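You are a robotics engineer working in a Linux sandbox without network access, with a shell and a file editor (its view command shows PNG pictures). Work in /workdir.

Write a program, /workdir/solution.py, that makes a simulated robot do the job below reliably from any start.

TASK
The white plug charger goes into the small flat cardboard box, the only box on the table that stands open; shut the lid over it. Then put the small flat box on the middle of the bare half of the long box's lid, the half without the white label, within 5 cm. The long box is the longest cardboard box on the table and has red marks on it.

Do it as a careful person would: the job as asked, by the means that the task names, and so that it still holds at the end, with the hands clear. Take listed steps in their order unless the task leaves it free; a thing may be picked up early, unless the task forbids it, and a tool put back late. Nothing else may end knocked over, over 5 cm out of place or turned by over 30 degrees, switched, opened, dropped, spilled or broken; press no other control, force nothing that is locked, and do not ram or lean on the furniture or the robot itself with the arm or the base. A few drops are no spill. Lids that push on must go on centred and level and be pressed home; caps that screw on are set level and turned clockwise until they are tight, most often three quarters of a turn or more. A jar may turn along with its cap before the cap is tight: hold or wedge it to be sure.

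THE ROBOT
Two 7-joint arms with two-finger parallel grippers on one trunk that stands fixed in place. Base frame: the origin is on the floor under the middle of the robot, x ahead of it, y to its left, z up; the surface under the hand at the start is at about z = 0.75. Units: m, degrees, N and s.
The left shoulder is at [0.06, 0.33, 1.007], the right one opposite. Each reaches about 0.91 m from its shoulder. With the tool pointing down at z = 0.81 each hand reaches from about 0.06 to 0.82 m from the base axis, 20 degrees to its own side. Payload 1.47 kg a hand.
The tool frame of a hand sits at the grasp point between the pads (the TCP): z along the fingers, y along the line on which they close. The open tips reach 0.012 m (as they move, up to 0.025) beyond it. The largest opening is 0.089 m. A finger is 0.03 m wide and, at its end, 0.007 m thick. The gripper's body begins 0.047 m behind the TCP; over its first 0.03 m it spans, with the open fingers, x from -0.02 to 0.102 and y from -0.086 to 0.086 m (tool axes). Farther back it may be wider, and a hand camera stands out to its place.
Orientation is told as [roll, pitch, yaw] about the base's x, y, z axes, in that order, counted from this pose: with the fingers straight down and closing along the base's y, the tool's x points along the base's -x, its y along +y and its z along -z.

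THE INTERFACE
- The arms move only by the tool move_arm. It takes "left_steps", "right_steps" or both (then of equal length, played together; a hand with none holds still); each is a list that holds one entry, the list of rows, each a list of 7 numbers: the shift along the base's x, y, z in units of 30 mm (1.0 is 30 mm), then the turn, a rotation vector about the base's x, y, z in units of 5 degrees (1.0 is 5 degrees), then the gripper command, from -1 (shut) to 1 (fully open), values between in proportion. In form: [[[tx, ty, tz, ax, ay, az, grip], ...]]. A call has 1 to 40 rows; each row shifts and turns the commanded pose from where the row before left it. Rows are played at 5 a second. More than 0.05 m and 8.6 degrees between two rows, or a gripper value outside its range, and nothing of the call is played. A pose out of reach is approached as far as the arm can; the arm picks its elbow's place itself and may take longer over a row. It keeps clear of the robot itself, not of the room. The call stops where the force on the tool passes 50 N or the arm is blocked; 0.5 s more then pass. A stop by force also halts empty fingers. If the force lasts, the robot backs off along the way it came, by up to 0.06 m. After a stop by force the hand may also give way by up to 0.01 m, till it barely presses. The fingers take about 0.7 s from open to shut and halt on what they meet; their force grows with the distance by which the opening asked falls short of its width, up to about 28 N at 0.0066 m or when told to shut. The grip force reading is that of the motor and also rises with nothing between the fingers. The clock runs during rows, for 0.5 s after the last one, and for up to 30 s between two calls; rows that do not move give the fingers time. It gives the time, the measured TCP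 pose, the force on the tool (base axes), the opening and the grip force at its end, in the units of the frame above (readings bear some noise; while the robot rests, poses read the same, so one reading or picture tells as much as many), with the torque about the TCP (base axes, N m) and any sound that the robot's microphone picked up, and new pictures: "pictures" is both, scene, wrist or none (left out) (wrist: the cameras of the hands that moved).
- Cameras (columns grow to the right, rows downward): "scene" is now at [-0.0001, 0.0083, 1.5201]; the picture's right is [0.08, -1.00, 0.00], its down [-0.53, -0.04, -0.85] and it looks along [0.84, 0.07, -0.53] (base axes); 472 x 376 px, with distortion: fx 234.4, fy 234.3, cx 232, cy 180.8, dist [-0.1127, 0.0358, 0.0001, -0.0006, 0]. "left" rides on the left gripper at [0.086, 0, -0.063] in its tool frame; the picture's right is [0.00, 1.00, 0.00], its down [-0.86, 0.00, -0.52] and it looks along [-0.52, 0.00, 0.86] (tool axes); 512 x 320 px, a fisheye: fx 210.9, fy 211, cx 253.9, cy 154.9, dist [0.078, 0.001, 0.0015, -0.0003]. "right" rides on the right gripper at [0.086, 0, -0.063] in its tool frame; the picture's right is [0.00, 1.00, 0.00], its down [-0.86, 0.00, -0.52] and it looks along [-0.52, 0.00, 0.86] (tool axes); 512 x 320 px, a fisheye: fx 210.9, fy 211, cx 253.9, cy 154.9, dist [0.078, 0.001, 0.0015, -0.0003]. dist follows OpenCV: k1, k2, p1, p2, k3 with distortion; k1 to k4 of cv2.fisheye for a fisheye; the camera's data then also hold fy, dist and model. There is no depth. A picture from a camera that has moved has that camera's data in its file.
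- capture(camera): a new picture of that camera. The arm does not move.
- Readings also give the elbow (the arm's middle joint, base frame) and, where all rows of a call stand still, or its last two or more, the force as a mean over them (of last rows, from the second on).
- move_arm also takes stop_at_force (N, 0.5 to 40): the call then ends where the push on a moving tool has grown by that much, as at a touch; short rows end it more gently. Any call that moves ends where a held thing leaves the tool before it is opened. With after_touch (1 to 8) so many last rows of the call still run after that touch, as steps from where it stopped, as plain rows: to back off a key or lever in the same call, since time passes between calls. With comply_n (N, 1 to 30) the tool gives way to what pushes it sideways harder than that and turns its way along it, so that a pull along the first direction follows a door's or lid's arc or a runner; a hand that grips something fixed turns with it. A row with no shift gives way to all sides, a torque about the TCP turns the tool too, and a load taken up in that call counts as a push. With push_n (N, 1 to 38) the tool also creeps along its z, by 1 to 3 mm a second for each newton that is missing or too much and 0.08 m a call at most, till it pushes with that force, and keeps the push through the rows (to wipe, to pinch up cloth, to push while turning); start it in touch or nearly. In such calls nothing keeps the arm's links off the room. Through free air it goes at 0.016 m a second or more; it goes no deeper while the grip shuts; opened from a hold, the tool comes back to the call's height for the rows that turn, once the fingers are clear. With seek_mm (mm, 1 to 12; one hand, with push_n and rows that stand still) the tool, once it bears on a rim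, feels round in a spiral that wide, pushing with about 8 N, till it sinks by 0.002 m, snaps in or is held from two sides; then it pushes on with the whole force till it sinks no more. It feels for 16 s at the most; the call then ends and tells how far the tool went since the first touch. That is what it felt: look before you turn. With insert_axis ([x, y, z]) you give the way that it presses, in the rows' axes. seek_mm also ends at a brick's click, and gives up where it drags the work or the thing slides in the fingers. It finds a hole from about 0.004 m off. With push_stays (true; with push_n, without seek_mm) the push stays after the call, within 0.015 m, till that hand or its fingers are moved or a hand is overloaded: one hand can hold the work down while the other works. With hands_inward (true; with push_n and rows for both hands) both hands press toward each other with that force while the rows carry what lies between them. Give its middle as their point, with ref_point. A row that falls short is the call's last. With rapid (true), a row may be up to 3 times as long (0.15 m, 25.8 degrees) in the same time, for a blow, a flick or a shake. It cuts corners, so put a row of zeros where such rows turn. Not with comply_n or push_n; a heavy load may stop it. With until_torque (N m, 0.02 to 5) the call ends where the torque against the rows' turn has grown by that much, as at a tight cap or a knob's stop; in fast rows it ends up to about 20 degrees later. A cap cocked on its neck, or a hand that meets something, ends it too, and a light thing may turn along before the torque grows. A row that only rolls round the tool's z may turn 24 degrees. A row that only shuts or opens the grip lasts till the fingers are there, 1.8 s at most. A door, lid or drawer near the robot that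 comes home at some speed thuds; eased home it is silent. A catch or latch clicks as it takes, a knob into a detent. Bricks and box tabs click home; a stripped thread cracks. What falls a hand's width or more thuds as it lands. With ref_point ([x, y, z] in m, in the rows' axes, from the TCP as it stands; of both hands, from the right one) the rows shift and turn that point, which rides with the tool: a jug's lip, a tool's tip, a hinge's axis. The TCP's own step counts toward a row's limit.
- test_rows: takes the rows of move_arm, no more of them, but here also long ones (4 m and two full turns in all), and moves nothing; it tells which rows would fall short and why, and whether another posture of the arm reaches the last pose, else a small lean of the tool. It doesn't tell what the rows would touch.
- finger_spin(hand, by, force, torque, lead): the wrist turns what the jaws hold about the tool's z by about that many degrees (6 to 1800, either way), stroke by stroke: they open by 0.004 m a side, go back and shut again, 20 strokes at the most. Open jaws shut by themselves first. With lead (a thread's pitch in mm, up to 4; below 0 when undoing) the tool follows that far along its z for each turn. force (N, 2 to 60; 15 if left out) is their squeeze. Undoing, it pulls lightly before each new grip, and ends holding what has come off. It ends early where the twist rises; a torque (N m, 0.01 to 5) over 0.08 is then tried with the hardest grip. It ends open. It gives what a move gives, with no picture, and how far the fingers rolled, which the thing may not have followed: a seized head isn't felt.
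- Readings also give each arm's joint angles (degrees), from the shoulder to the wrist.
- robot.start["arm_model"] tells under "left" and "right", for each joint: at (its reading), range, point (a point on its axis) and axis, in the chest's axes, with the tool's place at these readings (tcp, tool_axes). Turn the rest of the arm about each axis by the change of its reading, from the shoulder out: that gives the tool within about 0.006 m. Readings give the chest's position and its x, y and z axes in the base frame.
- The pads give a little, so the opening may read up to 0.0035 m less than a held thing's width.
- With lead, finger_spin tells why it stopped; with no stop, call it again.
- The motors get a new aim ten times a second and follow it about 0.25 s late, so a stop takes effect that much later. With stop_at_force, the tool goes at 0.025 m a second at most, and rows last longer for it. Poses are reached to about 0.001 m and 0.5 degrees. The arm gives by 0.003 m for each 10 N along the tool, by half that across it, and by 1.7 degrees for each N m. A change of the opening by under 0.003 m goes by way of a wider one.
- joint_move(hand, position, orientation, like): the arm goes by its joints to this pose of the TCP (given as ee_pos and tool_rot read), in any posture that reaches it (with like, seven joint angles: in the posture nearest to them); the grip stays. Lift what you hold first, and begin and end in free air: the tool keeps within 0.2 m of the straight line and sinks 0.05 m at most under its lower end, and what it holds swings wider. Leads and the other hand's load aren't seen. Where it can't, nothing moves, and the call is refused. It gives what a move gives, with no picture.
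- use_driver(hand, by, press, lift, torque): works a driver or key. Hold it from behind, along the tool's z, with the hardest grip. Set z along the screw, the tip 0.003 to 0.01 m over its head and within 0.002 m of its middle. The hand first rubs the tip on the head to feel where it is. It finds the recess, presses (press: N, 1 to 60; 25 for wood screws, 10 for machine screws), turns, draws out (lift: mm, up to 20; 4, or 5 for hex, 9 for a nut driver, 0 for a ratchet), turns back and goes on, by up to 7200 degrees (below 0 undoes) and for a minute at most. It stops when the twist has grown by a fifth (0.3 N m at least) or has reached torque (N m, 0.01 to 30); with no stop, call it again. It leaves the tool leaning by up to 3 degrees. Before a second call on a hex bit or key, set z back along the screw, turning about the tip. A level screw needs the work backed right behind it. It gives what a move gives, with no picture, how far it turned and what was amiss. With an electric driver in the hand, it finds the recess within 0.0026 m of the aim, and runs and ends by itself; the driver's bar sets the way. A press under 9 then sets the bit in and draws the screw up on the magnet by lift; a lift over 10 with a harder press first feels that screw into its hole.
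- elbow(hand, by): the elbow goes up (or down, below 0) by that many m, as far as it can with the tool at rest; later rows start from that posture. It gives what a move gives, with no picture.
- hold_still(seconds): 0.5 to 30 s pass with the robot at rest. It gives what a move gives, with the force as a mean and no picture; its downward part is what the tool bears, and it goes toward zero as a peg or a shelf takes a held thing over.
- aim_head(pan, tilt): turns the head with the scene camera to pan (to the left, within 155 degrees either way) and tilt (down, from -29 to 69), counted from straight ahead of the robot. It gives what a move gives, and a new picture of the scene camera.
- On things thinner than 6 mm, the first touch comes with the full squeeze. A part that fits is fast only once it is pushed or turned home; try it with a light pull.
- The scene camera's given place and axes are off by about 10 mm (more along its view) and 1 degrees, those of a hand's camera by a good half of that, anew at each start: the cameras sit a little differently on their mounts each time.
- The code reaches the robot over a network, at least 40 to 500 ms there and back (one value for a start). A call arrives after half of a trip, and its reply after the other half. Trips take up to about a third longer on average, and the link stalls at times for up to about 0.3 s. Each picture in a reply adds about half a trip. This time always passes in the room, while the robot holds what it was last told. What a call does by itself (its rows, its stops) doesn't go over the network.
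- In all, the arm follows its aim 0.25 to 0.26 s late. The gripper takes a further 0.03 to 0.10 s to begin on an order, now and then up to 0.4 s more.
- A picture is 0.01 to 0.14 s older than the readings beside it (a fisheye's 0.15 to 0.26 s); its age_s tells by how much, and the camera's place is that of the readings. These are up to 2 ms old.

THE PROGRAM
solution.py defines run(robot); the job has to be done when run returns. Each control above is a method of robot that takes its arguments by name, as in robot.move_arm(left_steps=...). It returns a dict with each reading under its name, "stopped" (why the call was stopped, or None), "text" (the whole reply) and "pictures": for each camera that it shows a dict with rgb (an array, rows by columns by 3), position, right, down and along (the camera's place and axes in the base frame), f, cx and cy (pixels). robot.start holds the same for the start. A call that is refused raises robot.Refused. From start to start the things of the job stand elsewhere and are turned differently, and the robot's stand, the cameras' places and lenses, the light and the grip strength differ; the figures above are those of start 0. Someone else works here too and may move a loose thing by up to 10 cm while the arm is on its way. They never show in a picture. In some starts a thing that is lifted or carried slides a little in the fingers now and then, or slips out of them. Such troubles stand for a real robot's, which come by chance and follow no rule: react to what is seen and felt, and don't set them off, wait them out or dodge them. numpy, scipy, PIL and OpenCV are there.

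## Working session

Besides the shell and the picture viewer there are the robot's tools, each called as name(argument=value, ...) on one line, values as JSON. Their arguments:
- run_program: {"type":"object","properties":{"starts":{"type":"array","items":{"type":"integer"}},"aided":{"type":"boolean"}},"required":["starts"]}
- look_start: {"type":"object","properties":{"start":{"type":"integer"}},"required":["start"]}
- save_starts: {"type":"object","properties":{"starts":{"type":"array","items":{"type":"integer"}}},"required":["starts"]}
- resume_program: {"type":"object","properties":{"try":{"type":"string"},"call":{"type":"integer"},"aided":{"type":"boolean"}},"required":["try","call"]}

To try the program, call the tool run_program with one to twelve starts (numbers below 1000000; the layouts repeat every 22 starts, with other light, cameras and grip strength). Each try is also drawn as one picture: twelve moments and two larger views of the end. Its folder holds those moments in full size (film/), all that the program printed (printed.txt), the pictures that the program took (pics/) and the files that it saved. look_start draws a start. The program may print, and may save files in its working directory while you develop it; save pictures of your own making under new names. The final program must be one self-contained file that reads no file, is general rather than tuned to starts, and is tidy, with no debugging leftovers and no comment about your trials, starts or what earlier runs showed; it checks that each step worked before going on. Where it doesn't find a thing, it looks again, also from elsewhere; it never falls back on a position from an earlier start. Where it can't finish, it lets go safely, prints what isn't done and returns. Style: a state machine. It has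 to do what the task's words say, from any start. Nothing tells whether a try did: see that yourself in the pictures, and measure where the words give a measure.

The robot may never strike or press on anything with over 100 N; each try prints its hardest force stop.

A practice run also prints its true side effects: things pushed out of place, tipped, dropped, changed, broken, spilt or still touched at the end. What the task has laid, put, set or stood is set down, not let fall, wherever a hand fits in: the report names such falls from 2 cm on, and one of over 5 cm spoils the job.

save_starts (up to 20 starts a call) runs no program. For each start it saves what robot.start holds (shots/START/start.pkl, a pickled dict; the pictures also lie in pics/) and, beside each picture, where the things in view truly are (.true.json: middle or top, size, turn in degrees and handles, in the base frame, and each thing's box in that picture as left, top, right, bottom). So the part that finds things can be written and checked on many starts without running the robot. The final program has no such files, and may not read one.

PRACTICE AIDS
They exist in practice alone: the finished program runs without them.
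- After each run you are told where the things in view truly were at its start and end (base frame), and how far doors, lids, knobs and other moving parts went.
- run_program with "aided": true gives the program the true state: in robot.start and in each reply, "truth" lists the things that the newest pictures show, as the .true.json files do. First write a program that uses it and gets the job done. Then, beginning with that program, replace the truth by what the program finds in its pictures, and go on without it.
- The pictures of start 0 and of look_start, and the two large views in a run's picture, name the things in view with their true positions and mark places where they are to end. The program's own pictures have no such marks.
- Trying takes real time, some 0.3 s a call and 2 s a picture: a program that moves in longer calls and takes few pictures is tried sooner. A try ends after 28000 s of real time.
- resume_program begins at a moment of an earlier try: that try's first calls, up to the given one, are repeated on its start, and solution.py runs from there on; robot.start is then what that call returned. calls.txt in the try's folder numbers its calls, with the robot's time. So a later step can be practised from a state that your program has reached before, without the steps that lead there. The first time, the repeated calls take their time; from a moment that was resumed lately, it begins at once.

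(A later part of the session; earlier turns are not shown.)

```bash
cd /workdir && cat src/a_vision.py
```

```text
"""Pack the charger into the small flat box, shut its lid and set the box on the long box.

Lengths are in m and angles in degrees, in the robot's base frame.
A thing's state is (x, y, z of its underside, yaw, lid angle).
A hand's pose is (x, y, z, heading, pitch): the hand camera's side faces the heading, the jaws
close across it, and with a positive pitch the fingers point down and along the heading.
"""
import itertools
from collections import Counter, namedtuple
from contextlib import suppress
from enum import Enum, auto

import cv2
import numpy as np
from scipy import ndimage
from scipy.linalg import block_diag
from scipy.optimize import least_squares
from scipy.spatial import cKDTree
from scipy.spatial.transform import Rotation

TABLE = 0.75


# ---------------------------------------------------------------- geometry

def wrap(angle):
    return (angle + 180) % 360 - 180


def turned(points, angle, plane=(0, 1)):
    """Turn points by an angle, or by as many angles, from one axis toward another."""
    i, j = plane
    cos, sin = np.cos(np.radians(angle)), np.sin(np.radians(angle))
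    out = np.asarray(points, float) + np.zeros(np.shape(angle) + (1,))
    out[..., i], out[..., j] = cos * out[..., i] - sin * out[..., j], sin * out[..., i] + cos * out[..., j]
    return out


def product(*values):
    return np.array(list(itertools.product(*values)), float)


def lattice(x, y, z):
    """Weights that blend a cuboid's eight corners into points at these fractions of its sides."""
    fractions = product(x, y, z)[:, None]
    return np.where(product((0, 1), (0, 1), (0, 1)), fractions, 1 - fractions).prod(2)


# ---------------------------------------------------------------- pictures

class View:
    """A picture with its lens, and with the bare wooden table told apart from all else."""

    def __init__(self, picture, offset=np.zeros(3)):
        self.lens = picture
        self.axes = np.array([picture["right"], picture["down"], picture["along"]])
        self.position = picture["position"] + offset @ self.axes
        rgb = picture["rgb"].astype(np.float32)
        self.yellow = rgb[..., 0] - rgb[..., 2]
        level = np.log(cv2.GaussianBlur(rgb, (0, 0), 0.7) + 6)
        tint = level[..., 1:] - level[..., :1]
        tint -= np.median(tint[tint[..., 1] <= max(-0.7, tint[..., 1].min())], axis=0)
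        self.pale, self.red = tint[..., 1], tint[..., 1] / 4 - tint[..., 0]
        tape = (self.pale < 0.4) & (self.red < -0.15)
        self.bare = ndimage.binary_opening((self.pale < 0.4) & ~tape)
        self.bright = level[..., 1] - np.median(level[..., 1][self.bare] if self.bare.any() else 0)
        inward, outward = ndimage.distance_transform_edt(~self.bare), ndimage.distance_transform_edt(self.bare)
        self.depth = np.where(self.bare, 0.5 - outward, inward - 0.5)
        self.depth[ndimage.binary_opening(tape)] = -9

    def project(self, points):
        x, y, z = np.moveaxis((points - self.position) @ self.axes.T, -1, 0)
        k = self.lens["dist"]
        radius = np.hypot(x, y) + 1e-9
        if self.lens["model"] == "fisheye":
            angle = np.arctan2(radius, z)
            terms = (k[3], k[2], k[1], k[0], 1)
        else:
            angle = radius / np.maximum(z, 0.01)
            terms = (k[4], k[1], k[0], 1)
        scale = angle * np.polyval(terms, angle ** 2) / radius
        return np.stack([self.lens["f"] * x * scale + self.lens["cx"],
                         self.lens["fy"] * y * scale + self.lens["cy"]], -1)

    @staticmethod
    def sample(image, pixels, outside=0.0):
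        return ndimage.map_coordinates(image, [pixels[..., 1], pixels[..., 0]], order=1, cval=outside)

    def at(self, image, points):
        return self.sample(image, self.project(points))

    def cover(self, points):
        """How deep, in m, points lie within whatever hides the table; negative over bare table."""
        pixels = self.sample(self.depth, self.project(points), outside=99.0)
        return pixels * np.linalg.norm(points - self.position, axis=-1) / self.lens["f"]

    def outline(self, corners, parts):
        """Sample the joint silhouette of convex parts: blends of their corners, and outward normals."""
        along = corners.mean(0) - self.position
        along /= np.linalg.norm(along)
        right = np.cross(self.axes[1], along)
        local = (corners - self.position) @ np.array([right, np.cross(along, right), along]).T
        flat = (local[:, :2] / local[:, 2:]).astype(np.float32)
        hulls = [part[cv2.convexHull(flat[part], returnPoints=False).ravel()] for part in parts]
        pixels, unit = self.project(corners), np.eye(len(corners))
        blends, onward = [], []
        for hull in hulls:
            for i, j in zip(hull, np.roll(hull, -1)):
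                count = max(1, round(np.linalg.norm(pixels[i] - pixels[j]) / 2))
                blends += [unit[i] + (unit[j] - unit[i]) * (n + 0.5) / count for n in range(count)]
                onward += [corners[j] - corners[i]] * count
        blends = np.array(blends)
        spots = (lambda p: p[:, :2] / p[:, 2:])(blends @ local)
        points = blends @ corners
        keep = self.sample(np.ones_like(self.depth), self.project(points)) > 0
        for hull in hulls:
            keep &= [cv2.pointPolygonTest(flat[hull], tuple(spot), True) < 0.1 / self.lens["f"] for spot in spots]
        tangent = self.project(points + 0.01 * np.array(onward)) - self.project(points)
        tangent /= np.linalg.norm(tangent, axis=1, keepdims=True) + 1e-12
        return blends[keep], (tangent[:, ::-1] * [1, -1])[keep]

    def edges(self, pixels, normals, reach):
        """Along each normal, the offset of the sharpest step onto the table, and whether it is a clear one."""
        offsets = np.arange(-reach - 2, reach + 2.01, 0.5)
        profile = self.sample(self.yellow, pixels[:, None] + offsets[:, None] * normals[:, None], np.nan)
        step = np.nan_to_num(profile[:, 6:] + profile[:, 5:-1] - profile[:, 1:-5] - profile[:, :-6])
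        rows, peak = np.arange(len(step)), step[:, 1:-1].argmax(1) + 1
        before, top, after = (step[rows, peak + n] for n in (-1, 0, 1))
        fine = np.clip((before - after) / np.minimum(before - 2 * top + after, -1e-6), -2, 2) / 4
        return offsets[peak + 3] + fine, top > 0.5 * np.fmax(profile[rows, peak + 6], 20)


# ---------------------------------------------------------------- shapes

class Shape:
    """A thing made of convex parts, each of them the hull of a few cuboids."""

    spacing = 0.02

    def __init__(self, *parts):
        self.model = np.vstack([product(*cuboid) for part in parts for cuboid in part])
        self.parts = np.split(np.arange(len(self.model)), np.cumsum([8 * len(part) for part in parts])[:-1])
        ends, ribs = (0, 1), []
        for cuboid in self.model.reshape(-1, 8, 3):
            x, y, z = [(np.arange(n) + 0.5) / n for n in np.round(np.ptp(cuboid, axis=0) / self.spacing)]
            ribs.append(np.vstack([lattice(*sides) for sides in ((x, ends, ends), (ends, y, ends), (ends, ends, z))
                                   if min(map(len, sides))]))
        self.ribs = block_diag(*ribs)

    def corners(self, states):
        raise NotImplementedError

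    def likeness(self, view, states):
        """What the colours add to a match."""
        return 0.0

    def match(self, view, states, tolerance):
        """Reward the edges that run along the table's border, and punish those that lie on bare table."""
        cover = view.cover(self.ribs @ self.corners(states)) / tolerance
        return (np.exp(-cover ** 2) - 3 * np.clip(-cover - 1, 0, 1)).mean(-1) + self.likeness(view, states)

    def search(self, view, states, spread, tolerance):
        """Improve the best few states of each neighbourhood by ever smaller random steps; the best comes first."""
        score = np.concatenate([self.match(view, some, tolerance) for some in np.array_split(states, 20)])
        crowd, best = Counter(), []
        for state in states[np.argsort(-score)[:3000]]:
            cell = tuple(state[:2] // 0.05)
            crowd[cell] += 1
            if crowd[cell] <= 8:
                best.append(state)
        states = np.array(best[:60])
        blur = 1.2 * np.linalg.norm(self.corners(states[0]).mean(0) - view.position) / view.lens["f"]
        random = np.random.default_rng(0)
        for shrink in (1, 0.7, 0.5, 0.35):
            trials = states[:, None] + shrink * spread * random.normal(size=(len(states), 24, len(spread)))
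            trials[:, 0] = states
            score = self.match(view, trials, max(shrink * tolerance, blur))
            states = trials[np.arange(len(states)), score.argmax(1)]
        return states[np.argsort(-score.max(1))]

    def fit(self, view, state):
        """Draw the silhouette onto the picture's edges; return the state and the share that they confirm."""
        change = np.zeros(len(state))
        for reach in (6, 3, 2):
            corners = self.corners(state + change * self.slack)
            blends, normals = view.outline(corners, self.parts)
            pixels = view.project(blends @ corners)
            offsets, clear = view.edges(pixels, normals, reach)
            if clear.sum() < 15:
                return state, 0.0
            targets = pixels + offsets[:, None] * normals

            def misses(change):
                pixels = view.project(blends @ self.corners(state + change * self.slack))
                return np.r_[((pixels - targets) * normals).sum(1)[clear], change]

            result = least_squares(misses, change, loss="soft_l1", f_scale=0.5, max_nfev=12, x_scale="jac")
            change = result.x
        return state + change * self.slack, np.sum(np.abs(result.fun[:clear.sum()]) < 1.2) / len(clear)


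class Thing(Shape):
    """A shape that stands on the table."""

    slack = np.array([0.02, 0.02, 1e-5, 20, 1e-3])
    lids = (0,)
    enough = 0.6

    def local(self, states):
        return self.model

    @staticmethod
    def place(points, states):
        return turned(points, states[..., None, 3]) + states[..., None, :3]

    def corners(self, states):
        return self.place(self.local(states), states)

    def bounds(self, state):
        return np.array([self.local(state).min(0), self.local(state).max(0)])

    def cloud(self, state):
        """Points all through the thing, in its own frame."""
        clouds = []
        for plain, cuboid in zip(self.model.reshape(-1, 8, 3), self.local(state).reshape(-1, 8, 3)):
            clouds.append(lattice(*(np.linspace(0, 1, 2 + int(side / 0.008)) for side in np.ptp(plain, axis=0))) @ cuboid)
        return np.vstack(clouds)

    def sightings(self, view, places, lid, count):
        """The likeliest states at these places, with the share of each one's outline that is confirmed."""
        places = places[np.abs(view.cover(places + (0, 0, 0.015)) - 0.045) < 0.045]
        if len(places) < 3:
            return []
        states = np.array([(*place, yaw, lid) for place in places for yaw in range(0, 360, 15)])
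        distinct = []
        for state in self.search(view, states, np.array([0.006, 0.006, 0, 6, 0]), 0.012):
            if all(np.linalg.norm(state[:2] - other[:2]) > 0.05 or abs(wrap(state[3] - other[3])) > 45
                   for other in distinct):
                distinct.append(state)
        return [self.fit(view, state) for state in distinct[:count]]

    def guesses(self, view, lid):
        """Rough states, the likeliest first, from a picture of the whole table."""
        places = product(np.arange(0.3, 1.05, 0.0125), np.arange(-0.7, 0.45, 0.0125), (TABLE,))
        found = self.sightings(view, places, lid, 12)
        found.sort(key=lambda item: -0.3 * item[1] - self.match(view, item[0], 0.006))
        distinct = []
        for state, _ in found:
            if all(np.linalg.norm(state[:2] - other[:2]) > 0.1 for other in distinct):
                distinct.append(state)
        return distinct[:3]

    def credible(self, view, state, share):
        return share >= self.enough and self.likeness(view, state) > -0.1

    def locate(self, view, guess):
        """The thing's exact state near a guess, from a hand camera's picture, or None."""
        state, share = self.fit(view, guess)
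        if share >= self.enough + 0.25 and self.credible(view, state, share):
            return state
        span = np.arange(-0.16, 0.161, 0.01)
        places = product(span + guess[0], span + guess[1], (TABLE,))
        found = [(state, share)] + [item for lid in self.lids for item in self.sightings(view, places, lid, 3)]
        found = [item for item in found if self.credible(view, *item)]
        return max(found, key=lambda item: item[1] + self.likeness(view, item[0]))[0] if found else None


class Charger(Thing):
    """The white plug charger, with its prongs toward +x."""

    name = "charger"
    enough = 0.7
    spacing = 0.012

    def __init__(self):
        super().__init__([((-0.0317, 0.0124), (-0.0139, 0.0139), (0.0046, 0.0205)),
                          ((-0.0271, 0.0078), (-0.0185, 0.0185), (0.0046, 0.0205)),
                          ((-0.0271, 0.0078), (-0.0139, 0.0139), (0.0, 0.0251))],
                         [((0.0104, 0.0303), (0.0071, 0.0119), (0.0096, 0.0144))],
                         [((0.0104, 0.0303), (-0.0119, -0.0071), (0.0096, 0.0144))])

    def likeness(self, view, states):
        top = self.place(product((-0.02, 0.0), (-0.007, 0.007), (0.022,)), states)
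        pale, bright = view.at(view.pale, top).mean(-1), view.at(view.bright, top).mean(-1)
        return np.minimum(pale - 1.0, 0) + np.minimum(bright, 0)


class SmallBox(Thing):
    """The small flat box: long along x and hinged at +y, with a tuck flap on its lid."""

    name = "small box"
    lids = (95, 65, 35, 0)
    hinge = np.array([0, 0.0393, 0.0329])
    sticker = np.array([0.017, 0.0225, 0.035])
    floor = 0.003
    slack = np.array([0.02, 0.02, 1e-5, 20, 10])

    def __init__(self):
        super().__init__([((-0.0577, 0.0577), (-0.0414, 0.0414), (0.0, 0.0318))],
                         [((-0.0583, 0.0583), (-0.0816, 0.0), (-0.001, 0.001))],
                         [((-0.0485, 0.0485), (-0.0773, -0.0753), (-0.0154, 0.0))])

    def local(self, states):
        lid = turned(self.model[8:], -states[..., None, 4], (1, 2)) + self.hinge
        return np.concatenate([np.broadcast_to(self.model[:8], lid.shape[:-2] + (8, 3)), lid], -2)

    def cloud(self, state):
        points = super().cloud(state)
        return points[(np.abs(points[:, :2]) > (0.053, 0.036)).any(1) | (points[:, 2] > 0.032)]

    def filled(self, view, state):
        """Whether a picture from above shows the white charger within the open box's walls."""
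        level = self.place(product(np.arange(-0.05, 0.051, 0.002), np.arange(-0.034, 0.035, 0.002), (0.027,)), state)
        bright = view.at(view.bright, level)
        white = (bright > np.percentile(bright, 30) + 0.55) & (view.at(view.pale, level) > 1.0)
        return white.sum() * 0.002 ** 2 > 0.0009

    def likeness(self, view, states):
        top = self.place(product((-0.035, 0, 0.035), (-0.02, 0.02), (0.03,)), states)
        sticker = view.at(view.pale, self.place(self.sticker[None], states))[..., 0]
        return np.minimum(np.median(view.at(view.pale, top), axis=-1) - 0.45, 0) - 0.05 * (sticker < 1.6)

    def stray(self, view, state):
        """How far the shut box lies from this state, told by the blue sticker on its lid."""
        span = np.arange(-0.1, 0.1, 0.002)
        level = product(span, span, self.sticker[2:])
        blue = level[view.at(view.pale, self.place(level, state)) > 1.85]
        if len(blue) < 20:
            return np.inf
        return np.linalg.norm(np.median(blue, axis=0) - self.sticker)


class LongBox(Thing):
    """The long box, with its white label toward +x and red marks across its lid."""

    name = "long box"
    enough = 0.25
    length, height = 0.254, 0.081

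    def __init__(self):
        super().__init__([((-self.length / 2, self.length / 2), (-0.0505, 0.0505), (0.0, self.height))])

    def likeness(self, view, states):
        def lid(image, *x):
            return view.at(image, self.place(product(x, (-0.03, -0.015, 0, 0.015, 0.03), (self.height,)), states))

        label = lid(view.pale, 0.04, 0.07, 0.1).mean(-1) - lid(view.pale, -0.1, -0.07, 0.0).mean(-1)
        marks = lid(view.red, -0.045, -0.037, -0.029).max(-1)
        return np.minimum(label - 0.3, 0) + 2 * np.minimum(marks - 0.22, 0)

    def bare_middle(self, state):
        return self.place(np.array([[-self.length / 4, 0, self.height]]), state)[0]


class Fingers(Shape):
    """The pads of an open gripper; the state is how far they seem shifted from where the arm holds them."""

    spacing = 0.008
    slack = np.full(3, 0.02)

    def __init__(self, position, rotation, width):
        super().__init__(*([((-0.0148, 0.015), (side * width / 2, side * (width / 2 + 0.0075)), (-0.026, 0.0097))]
                           for side in (-1, 1)))
        self.model = self.model @ rotation.T + position

    def corners(self, states):
        return self.model + states[..., None, :]


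class Clutter:
    """What may stand on the table: all space over it through which no picture has shown bare table."""

    cell, levels = 0.005, np.arange(0.005, 0.08, 0.01)

    def __init__(self):
        self.x, self.y = np.meshgrid(np.arange(0.3, 1.1, self.cell), np.arange(-0.75, 0.5, self.cell), indexing="ij")
        self.count = np.full(self.x.shape, len(self.levels))

    def carve(self, view, doubt):
        """Clear what this picture sees through, short of so many pixels round everything in it."""
        bare = ndimage.binary_erosion(view.bare, iterations=doubt).astype(np.float32)
        for index, level in enumerate(self.levels):
            left = self.count > index
            points = np.c_[self.x[left], self.y[left], np.full(left.sum(), TABLE + level)]
            self.count[left] = np.where(view.at(bare, points) > 0.5, index, self.count[left])

    def cloud(self, known):
        """Points on the clutter's surface, leaving out the places of the known things."""
        count = self.count.copy()
        for thing, state in known.items():
            local = turned(np.dstack([self.x, self.y]) - state[:2], -state[3])
            low, high = thing.bounds(state)[:, :2]
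            count[((local > low - 0.012) & (local < high + 0.012)).all(-1)] = 0
        lowest = np.minimum(ndimage.minimum_filter(count, 3), count - 1)
        skins = [(lowest <= index) & (index < count) for index in range(len(self.levels))]
        return np.vstack([np.c_[self.x[skin], self.y[skin], np.full(skin.sum(), TABLE + level + 0.005)]
                          for skin, level in zip(skins, self.levels)])


CHARGER, BOX, STAND = Charger(), SmallBox(), LongBox()
```

```bash
cd /workdir && cat src/b_motion.py
```

```text
# ---------------------------------------------------------------- arms

OPEN = 0.089
CRUISE = 0.96
DOWN = np.diag([1.0, -1.0, -1.0])
UPRIGHT = np.diag([-1.0, 1.0, -1.0])
REST = {"left": np.array([0.38, 0.27, 1.12, -15, 10]), "right": np.array([0.38, -0.42, 1.12, 0, 10])}
SHELF = 0.40


class Setback(Exception):
    """A step did not go as planned."""


def attitude(poses):
    angles = (poses[..., 3:5] * (1, -1)).reshape(-1, 2)
    return (Rotation.from_euler("ZY", angles, degrees=True).as_matrix() @ DOWN).reshape(poses.shape[:-1] + (3, 3))


def shifted(pose, back=0.0, up=0.0, height=None):
    """The pose drawn back against its heading and raised, or brought to a height."""
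    pose = pose + np.r_[turned((-back, 0, up), pose[3]), 0, 0]
    if height is not None:
        pose[2] = height
    return pose


def way_out(pose):
    """Poses that leave a thing along the fingers and then rise clear of everything."""
    clear = shifted(pose, back=0.06 * np.tan(np.radians(pose[4])), up=0.06)
    return [clear, shifted(clear, height=max(CRUISE, pose[2] + 0.14))]


def fingertip(width):
    """How far the fingers reach beyond the TCP at this opening."""
    return np.interp(width, (0, 0.036, 0.06, OPEN), (0.025, 0.024, 0.021, 0.012))


def gripper(width):
    """The gripper with its camera as cuboids in the tool frame."""
    tip, half = fingertip(width), width / 2
    knuckle = np.interp(width, (0, 0.036, OPEN), (0.047, 0.062, 0.082))
    fingers = [((-0.015, 0.015), sorted((side * half, side * (half + thick))), (-0.05, end))
               for side in (-1, 1) for thick, end in ((0.009, tip), (0.028, tip - 0.036))]
    return np.array(fingers + [((-0.02, 0.02), (-knuckle, knuckle), (-0.085, tip - 0.055)),
                               ((-0.024, 0.024), (-0.048, 0.048), (-0.08, -0.047)),
                               ((-0.045, 0.09), (-0.05, 0.05), (-0.25, -0.078)),
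                               ((-0.053, -0.03), (-0.016, 0.016), (-0.11, -0.074)),
                               ((0.07, 0.104), (-0.022, 0.022), (-0.095, -0.056))])


class Chain:
    """An arm's kinematics, for many postures at once; joint angles are in radians."""

    def __init__(self, start, hand):
        model = start["arm_model"][hand]
        chest, axes = np.array(start["chest position"]), np.array(start["chest axes"])
        self.zero = np.radians(model["at"])
        self.low, self.high = np.radians(model["range"]).T
        self.points = np.array(model["point"]) @ axes + chest
        self.axes = np.array(model["axis"]) @ axes
        self.axes /= np.linalg.norm(self.axes, axis=1, keepdims=True)
        self.tcp = np.array(model["tcp"]) @ axes + chest
        self.tool = (np.array(model["tool_axes"]) @ axes).T

    def forward(self, joints):
        turn, shift = np.tile(np.eye(3), (len(joints), 1, 1)), np.zeros((len(joints), 3))
        points, axes = [], []
        for point, axis, angle in zip(self.points, self.axes, (joints - self.zero).T):
            points.append(turn @ point + shift)
            axes.append(turn @ axis)
            turn = turn @ Rotation.from_rotvec(angle[:, None] * axis).as_matrix()
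            shift = points[-1] - turn @ point
        return turn @ self.tcp + shift, turn @ self.tool, np.stack(points, 1), np.stack(axes, 1)

    def solve(self, joints, poses, steps):
        """Follow the poses with the least joint motion, as the robot does; return the joints and their strain."""
        wanted = attitude(poses)
        for step in range(steps + 1):
            position, rotation, points, axes = self.forward(joints)
            twist = Rotation.from_matrix(wanted @ rotation.transpose(0, 2, 1)).as_rotvec()
            error = np.hstack([poses[:, :3] - position, 0.25 * twist])
            if step < steps:
                jacobian = np.concatenate([np.cross(axes, position[:, None] - points), 0.25 * axes], 2)
                normal = jacobian.transpose(0, 2, 1) @ jacobian + 1e-4 * np.eye(6)
                move = (jacobian @ np.linalg.solve(normal, error[..., None]))[..., 0]
                joints = joints + move / np.maximum(1, np.abs(move).max(1, keepdims=True) / 0.4)
        spare = np.degrees(np.minimum(joints - self.low, self.high - joints))
        shelf = np.interp(points[:, 3, 0], (0.2, 0.3), (SHELF, SHELF + 0.04))
        elbow_out = points[:, 3, 1] + 0.075 * np.abs(axes[:, 3, 1])
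        bend = np.degrees(joints[:, 3])
        margins = np.c_[(spare - 8) / 20, (bend - 35) / 25, (160 - bend) / 20, (shelf - elbow_out) / 0.03,
                        (points[:, 3, 2] - 1.0) / 0.15]
        strain = (np.maximum(1 - margins, 0) ** 2).sum(1) + joints[:, [2, 4]] ** 2 @ (0.6, 0.2)
        return joints, np.where((margins > 0).all(1) & (np.linalg.norm(error, axis=1) < 0.002), strain, np.inf)

    def rate(self, routes):
        """For routes of equally many poses: the least strain of each, and the posture to begin it in."""
        firsts, which = np.unique(routes[:, 0], axis=0, return_inverse=True)
        swing = np.array([-50, -25, 0, 25, 50])
        offset = firsts[:, :2] - self.points[0, :2]
        bearing = np.degrees(np.arctan2(offset[:, 1:], offset[:, :1]))
        side, roll = self.axes[0, 2], 0.8 * wrap(bearing - firsts[:, 3:4])
        seeds = np.stack(np.broadcast_arrays(side * (bearing - swing), 25, side * swing, 100, 0, 60, roll), -1)
        starts, strain = self.solve(np.radians(seeds).reshape(-1, 7), np.repeat(firsts, len(swing), 0), 25)
        starts, strain = starts.reshape(len(firsts), -1, 7)[which], strain.reshape(len(firsts), -1)[which]
        joints = starts.copy()
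        for here, there in zip(routes.transpose(1, 0, 2), routes.transpose(1, 0, 2)[1:]):
            for poses in np.linspace(here, there, 1 + pieces(here, there, 0.06, 15))[1:]:
                route, seed = np.nonzero(np.isfinite(strain))
                if len(route):
                    joints[route, seed], more = self.solve(joints[route, seed], poses[route], 3)
                    strain[route, seed] = np.maximum(strain[route, seed], more)
        return strain.min(1), starts[np.arange(len(routes)), strain.argmin(1)]


def pieces(here, there, shift, turn):
    """Into how many steps of at most this shift and turn the way between poses falls."""
    change = there - here
    steps = np.maximum(np.linalg.norm(change[..., :3], axis=-1) / shift, np.linalg.norm(change[..., 3:], axis=-1) / turn)
    return max(1, int(np.ceil(steps.max())))


class Arm:
    """One arm with its gripper and camera; every move checks that it arrived."""

    def __init__(self, robot, hand):
        self.robot, self.hand = robot, hand
        self.chain = Chain(robot.start, hand)
        self.reply = robot.start
        self.heading = 0.0
        self.opening = OPEN
        self.held = None
        self.camera_offset, self.camera_trust = np.zeros(3), 0.0

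    def read(self, name):
        return np.array(self.reply[f"{self.hand}_{name}"])

    def rotation(self):
        return Rotation.from_euler("xyz", self.read("tool_rot"), degrees=True).as_matrix() @ UPRIGHT

    def pose(self):
        heading, tilt, _ = Rotation.from_matrix(self.rotation() @ DOWN).as_euler("ZYX", degrees=True)
        return np.r_[self.read("ee_pos"), self.heading + wrap(heading - self.heading), -tilt]

    def call(self, control, **arguments):
        try:
            self.reply = getattr(self.robot, control)(**arguments)
        except self.robot.Refused as refusal:
            raise Setback(f"the {self.hand} arm refused to move: {refusal}") from None
        if self.held is not None and not self.holds():
            self.held = None
            raise Setback(f"what the {self.hand} hand held has slipped out")

    def holds(self):
        return self.held[0] <= self.read("grip_width") <= self.held[1]

    def play(self, rows, **options):
        grip = 2 * self.opening / OPEN - 1
        self.call("move_arm", **{f"{self.hand}_steps": [[[*map(float, row), grip] for row in rows]]}, **options)

    def glide(self, pose, pace, **options):
        """Go straight toward a pose, starting and ending gently; return whether nothing stopped the move."""
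        here = self.pose()
        count = pieces(here, pose, pace, 4.5) + 1
        poses = here + (pose - here) * (0.5 - 0.5 * np.cos(np.linspace(0, np.pi, count + 1)))[:, None]
        turns = attitude(poses)
        turns[0] = self.rotation()
        twists = Rotation.from_matrix(turns[1:] @ turns[:-1].transpose(0, 2, 1)).as_rotvec(degrees=True)
        rows = np.vstack([np.c_[np.diff(poses[:, :3], axis=0) / 0.03, twists / 5], np.zeros(6)])
        for first in range(0, len(rows), 40):
            self.heading = poses[min(first + 20, count), 3]
            self.play(rows[first:first + 40], **options)
            if self.reply["stopped"]:
                return False
        return True

    def arrived(self, pose):
        if self.reply["stopped"]:
            raise Setback(f"the {self.hand} arm was stopped: {self.reply['stopped']}")
        if pieces(self.pose(), pose, 0.008, 4) > 1:
            raise Setback(f"the {self.hand} arm fell short of its aim")

    def move(self, pose, pace=0.025, **options):
        self.glide(pose, pace, **options)
        self.arrived(pose)

    def touch(self, pose, force):
        """Come down on the pose, slowly at the end; return how far over it something was felt, or None."""
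        if self.glide(shifted(pose, up=0.008), 0.005, stop_at_force=force):
            if self.glide(shifted(pose, up=-0.008), 0.001, stop_at_force=force):
                return None
        return self.pose()[2] - pose[2]

    def travel(self, pose, joints):
        angles = Rotation.from_matrix(attitude(pose) @ UPRIGHT).as_euler("xyz", degrees=True)
        self.call("joint_move", hand=self.hand, position=pose[:3].tolist(), orientation=angles.tolist(),
                  like=np.degrees(joints).tolist())
        self.heading = pose[3]
        if self.reply["stopped"]:
            self.arrived(pose)

    def rest(self):
        pose = REST[self.hand]
        if np.linalg.norm(self.pose()[:3] - pose[:3]) > 0.02:
            if self.read("elbow")[1] > SHELF:
                self.call("elbow", hand=self.hand, by=0.15)
            self.travel(pose, self.chain.rate(pose[None, None])[1][0])

    def open(self, width):
        self.held = None
        if width != self.opening:
            self.opening = width
            self.play(np.zeros((3, 6)))

    def grasp(self, widths):
        self.open(0.0)
        self.held = widths
        if not self.holds():
            raise Setback(f"the {self.hand} hand shut to {self.read('grip_width'):.3f} m and holds the thing badly")

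    def look(self):
        """Take a picture at rest. Open fingers in it tell how the camera sits on its mount."""
        self.play(np.zeros((2, 6)), pictures="wrist")
        picture = self.reply["pictures"][self.hand]
        if self.opening == OPEN and self.camera_trust < 0.65:
            view = View(picture)
            fingers = Fingers(self.read("ee_pos"), self.rotation(), self.read("grip_width"))
            across = np.arange(-0.015, 0.016, 0.003)
            shifts = product(across, across, np.arange(-0.03, 0.031, 0.005)) @ view.axes
            shift, share = fingers.fit(view, fingers.search(view, shifts, np.full(3, 0.002), 0.003)[0])
            if share > max(self.camera_trust, 0.3):
                self.camera_offset, self.camera_trust = -view.axes @ shift, share
        return View(picture, self.camera_offset)


# ---------------------------------------------------------------- routes

SAG = 0.027

Grasp = namedtuple("Grasp", "offset heading pitch opening widths cost")
Plan = namedtuple("Plan", "arm joints option")


def make_grasp(x, y, gap, heading, pitch, width, spare, cost=0.0):
    """A grasp in a thing's frame, with the fingertips a gap above the thing's underside."""
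    z = gap + fingertip(width) * np.cos(np.radians(pitch)) + 0.015 * np.sin(np.radians(pitch))
    return Grasp((x, y, z), heading, pitch, min(width + 2 * spare, OPEN), (width - 0.015, width + 0.005), cost)


def charger_grasps():
    """Across the charger's body, leaning so far that the camera clears the box's raised lid."""
    return [make_grasp(x, 0, 0.004, heading, pitch, 0.037, spare, abs(pitch - 36) / 20 + heading / 400 - 30 * spare)
            for x, heading in ((-0.012, 0), (-0.008, 180)) for pitch in (35, 40, 45) for spare in (0.01, 0.005)]


def rough_charger_grasps():
    """Any grasp that will do to bring the charger nearer."""
    grasps = []
    for heading in range(0, 360, 15):
        across = turned(CHARGER.model, -heading)[:, 1]
        x, y = turned((turned((-0.01, 0), -heading)[0] - 0.005, (across.max() + across.min()) / 2), heading)
        skew = abs((heading + 45) % 90 - 45)
        for pitch in (10, 30, 45):
            grasp = make_grasp(x, y, 0.004, heading, pitch, np.ptp(across), 0.007, skew / 15 + 20 * np.ptp(across))
            grasps.append(grasp._replace(widths=(0.02, grasp.widths[1])))
    return grasps


def open_box_grasps():
    """A pinch of the front wall."""
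    return [make_grasp(0, -0.039, 0.009, heading, pitch, 0.004, 0.01, pitch / 100)
            for heading in (0, 180) for pitch in (10, 25, 40)]


def shut_box_grasps():
    """Across the box's short side."""
    return [make_grasp(0, 0, 0.005, heading, pitch, 0.082, 0.01, abs(pitch - 38) / 40)
            for heading in (0, 180) for pitch in (15, 30, 38, 45)]


class Carry:
    """A way to pick a thing up and set it down elsewhere, coming at its new place level from a lead before it."""

    def __init__(self, thing, source, target, grasp, lift, bow, lead, rise):
        self.thing, self.source, self.target, self.grasp = thing, source, target, grasp
        self.lift, self.bow, self.lead, self.rise = lift, bow, lead, rise
        self.opening = grasp.opening
        turn, distance = abs(target[3] - source[3]), np.linalg.norm(target[:2] - source[:2])
        self.cost = grasp.cost + 30 * lift + 4 * abs(bow) + turn / 120 + 3 * distance

    def hand_at(self, state):
        position = turned(self.grasp.offset, state[3]) + state[:3]
        return np.r_[position, state[3] + self.grasp.heading, self.grasp.pitch]

    def approach(self):
        take = self.hand_at(self.source)
        return [shifted(take, back=0.07, height=max(CRUISE, take[2] + 0.14)), shifted(take, back=0.04, up=0.08)]

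    def taking(self):
        take = self.hand_at(self.source)
        return [shifted(take, up=0.045), take]

    def carrying(self):
        take, put = self.hand_at(self.source), self.hand_at(self.target)
        first, last = shifted(take, up=self.lift), shifted(put, back=self.lead, height=take[2] + self.lift)
        way = last[:2] - first[:2]
        aside = turned(way, 90) * self.bow / max(np.linalg.norm(way), 0.01)
        return [first, (first + last) / 2 + np.r_[aside, 0, 0, 0], last, shifted(last, height=put[2] + self.rise)]

    def putting(self):
        put = self.hand_at(self.target)
        return [shifted(put, up=self.rise), put]

    def poses(self):
        return self.approach() + self.taking() + self.carrying() + self.putting() + way_out(self.putting()[-1])

    def clearance(self, obstacles):
        """The room left round the hand and its load, even if the load sags in the fingers while it is carried."""
        load = (self.thing.bounds(self.source) - self.grasp.offset).T[None]
        sagging, landing = load - ((0, 0), (0, 0), (SAG, 0)), load + ((0, 0), (0, 0), (0.015, 0))
        return min(clearance(self.poses(), gripper(self.opening), attitude, obstacles),
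                   clearance(self.carrying() + self.putting()[:1], sagging, self.load_axes, obstacles),
                   clearance(self.putting(), landing, self.load_axes, obstacles))

    def load_axes(self, pose):
        return turned(np.eye(3), pose[3] - self.grasp.heading).T


class Sweep:
    """A way to swing the lid shut with the closed fingertips, from behind it."""

    radius = 0.064
    opening = 0.0

    def __init__(self, box, heading, pitch):
        self.thing, self.source, self.heading, self.pitch = BOX, box, heading, pitch
        self.cost = pitch / 30 + abs(np.cos(np.radians(heading))) / 2

    def against(self, angle):
        """The pose in which the fingertips touch the lid's outside when it stands at this angle."""
        pose = np.array([0, 0, 0, self.source[3] + self.heading, self.pitch], float)
        spot = BOX.place(turned([(0, -self.radius, 0.0035)], -angle, (1, 2)) + BOX.hinge, self.source)[0]
        normal = turned(turned((0, 0, 1), -angle, (1, 2)), self.source[3])
        tips = product((-0.015, 0.015), (-0.008, 0.008), (fingertip(0),)) @ attitude(pose).T
        middle = tips.mean(0)
        pose[:3] = spot - middle + normal * ((middle - tips) @ normal).max()
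        return pose

    def behind(self):
        angle = self.source[4]
        return self.against(angle) + np.r_[turned(turned((0, 0, 0.025), -angle, (1, 2)), self.source[3]), 0, 0]

    def approach(self):
        return [shifted(self.behind(), height=CRUISE + 0.02)]

    def swinging(self):
        return [self.behind()] + [self.against(angle) for angle in np.linspace(self.source[4], min(20, self.source[4]), 6)]

    def poses(self):
        return self.approach() + self.swinging() + [self.against(0)] + way_out(self.against(0))

    def clearance(self, obstacles):
        return clearance(self.poses(), gripper(self.opening), attitude, obstacles)


class Glance:
    """A pose from which the hand camera looks down on a spot."""

    def __init__(self, spot, heading, pitch, back, cost):
        self.pose = shifted(np.r_[spot[:2], max(CRUISE, spot[2] + 0.17), heading, pitch], back=back)
        self.cost = cost

    def poses(self):
        return [self.pose]

    def clearance(self, obstacles):
        return 1.0


def clearance(poses, cuboids, axes, obstacles):
    """The least distance between a tree of points and cuboids that ride along the poses."""
    least = 1.0
    for here, there in zip(poses, poses[1:]):
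        for pose in np.linspace(here, there, 1 + pieces(here, there, 0.012, 6))[1:]:
            near = obstacles.data[obstacles.query_ball_point(pose[:3], 0.14)]
            local = ((near - pose[:3]) @ axes(pose))[:, None]
            outside = np.maximum(np.maximum(cuboids[..., 0] - local, local - cuboids[..., 1]), 0)
            least = np.sqrt((outside ** 2).sum(-1).min(initial=least ** 2))
            if least == 0:
                return least
    return least


def choose(arms, options, obstacles, active):
    """The cheapest option that an arm can follow all the way without touching anything, or None."""
    options = sorted(options, key=lambda option: option.cost)
    best, least = None, np.inf
    for first in range(0, len(options), 150):
        batch = options[first:first + 150]
        if batch[0].cost + 1 >= least:
            break
        routes, ranked = np.array([option.poses() for option in batch]), []
        for arm in arms:
            ranked += [(strain + option.cost + (arm is not active) / 2, Plan(arm, joints, option))
                       for option, strain, joints in zip(batch, *arm.chain.rate(routes))]
        for cost, plan in sorted(ranked, key=lambda item: item[0]):
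            if cost >= least:
                break
            room = plan.option.clearance(obstacles)
            cost += 80 * max(0, 0.015 - room)
            if room > 0.003 and cost < least:
                best, least = plan, cost
    return best
```

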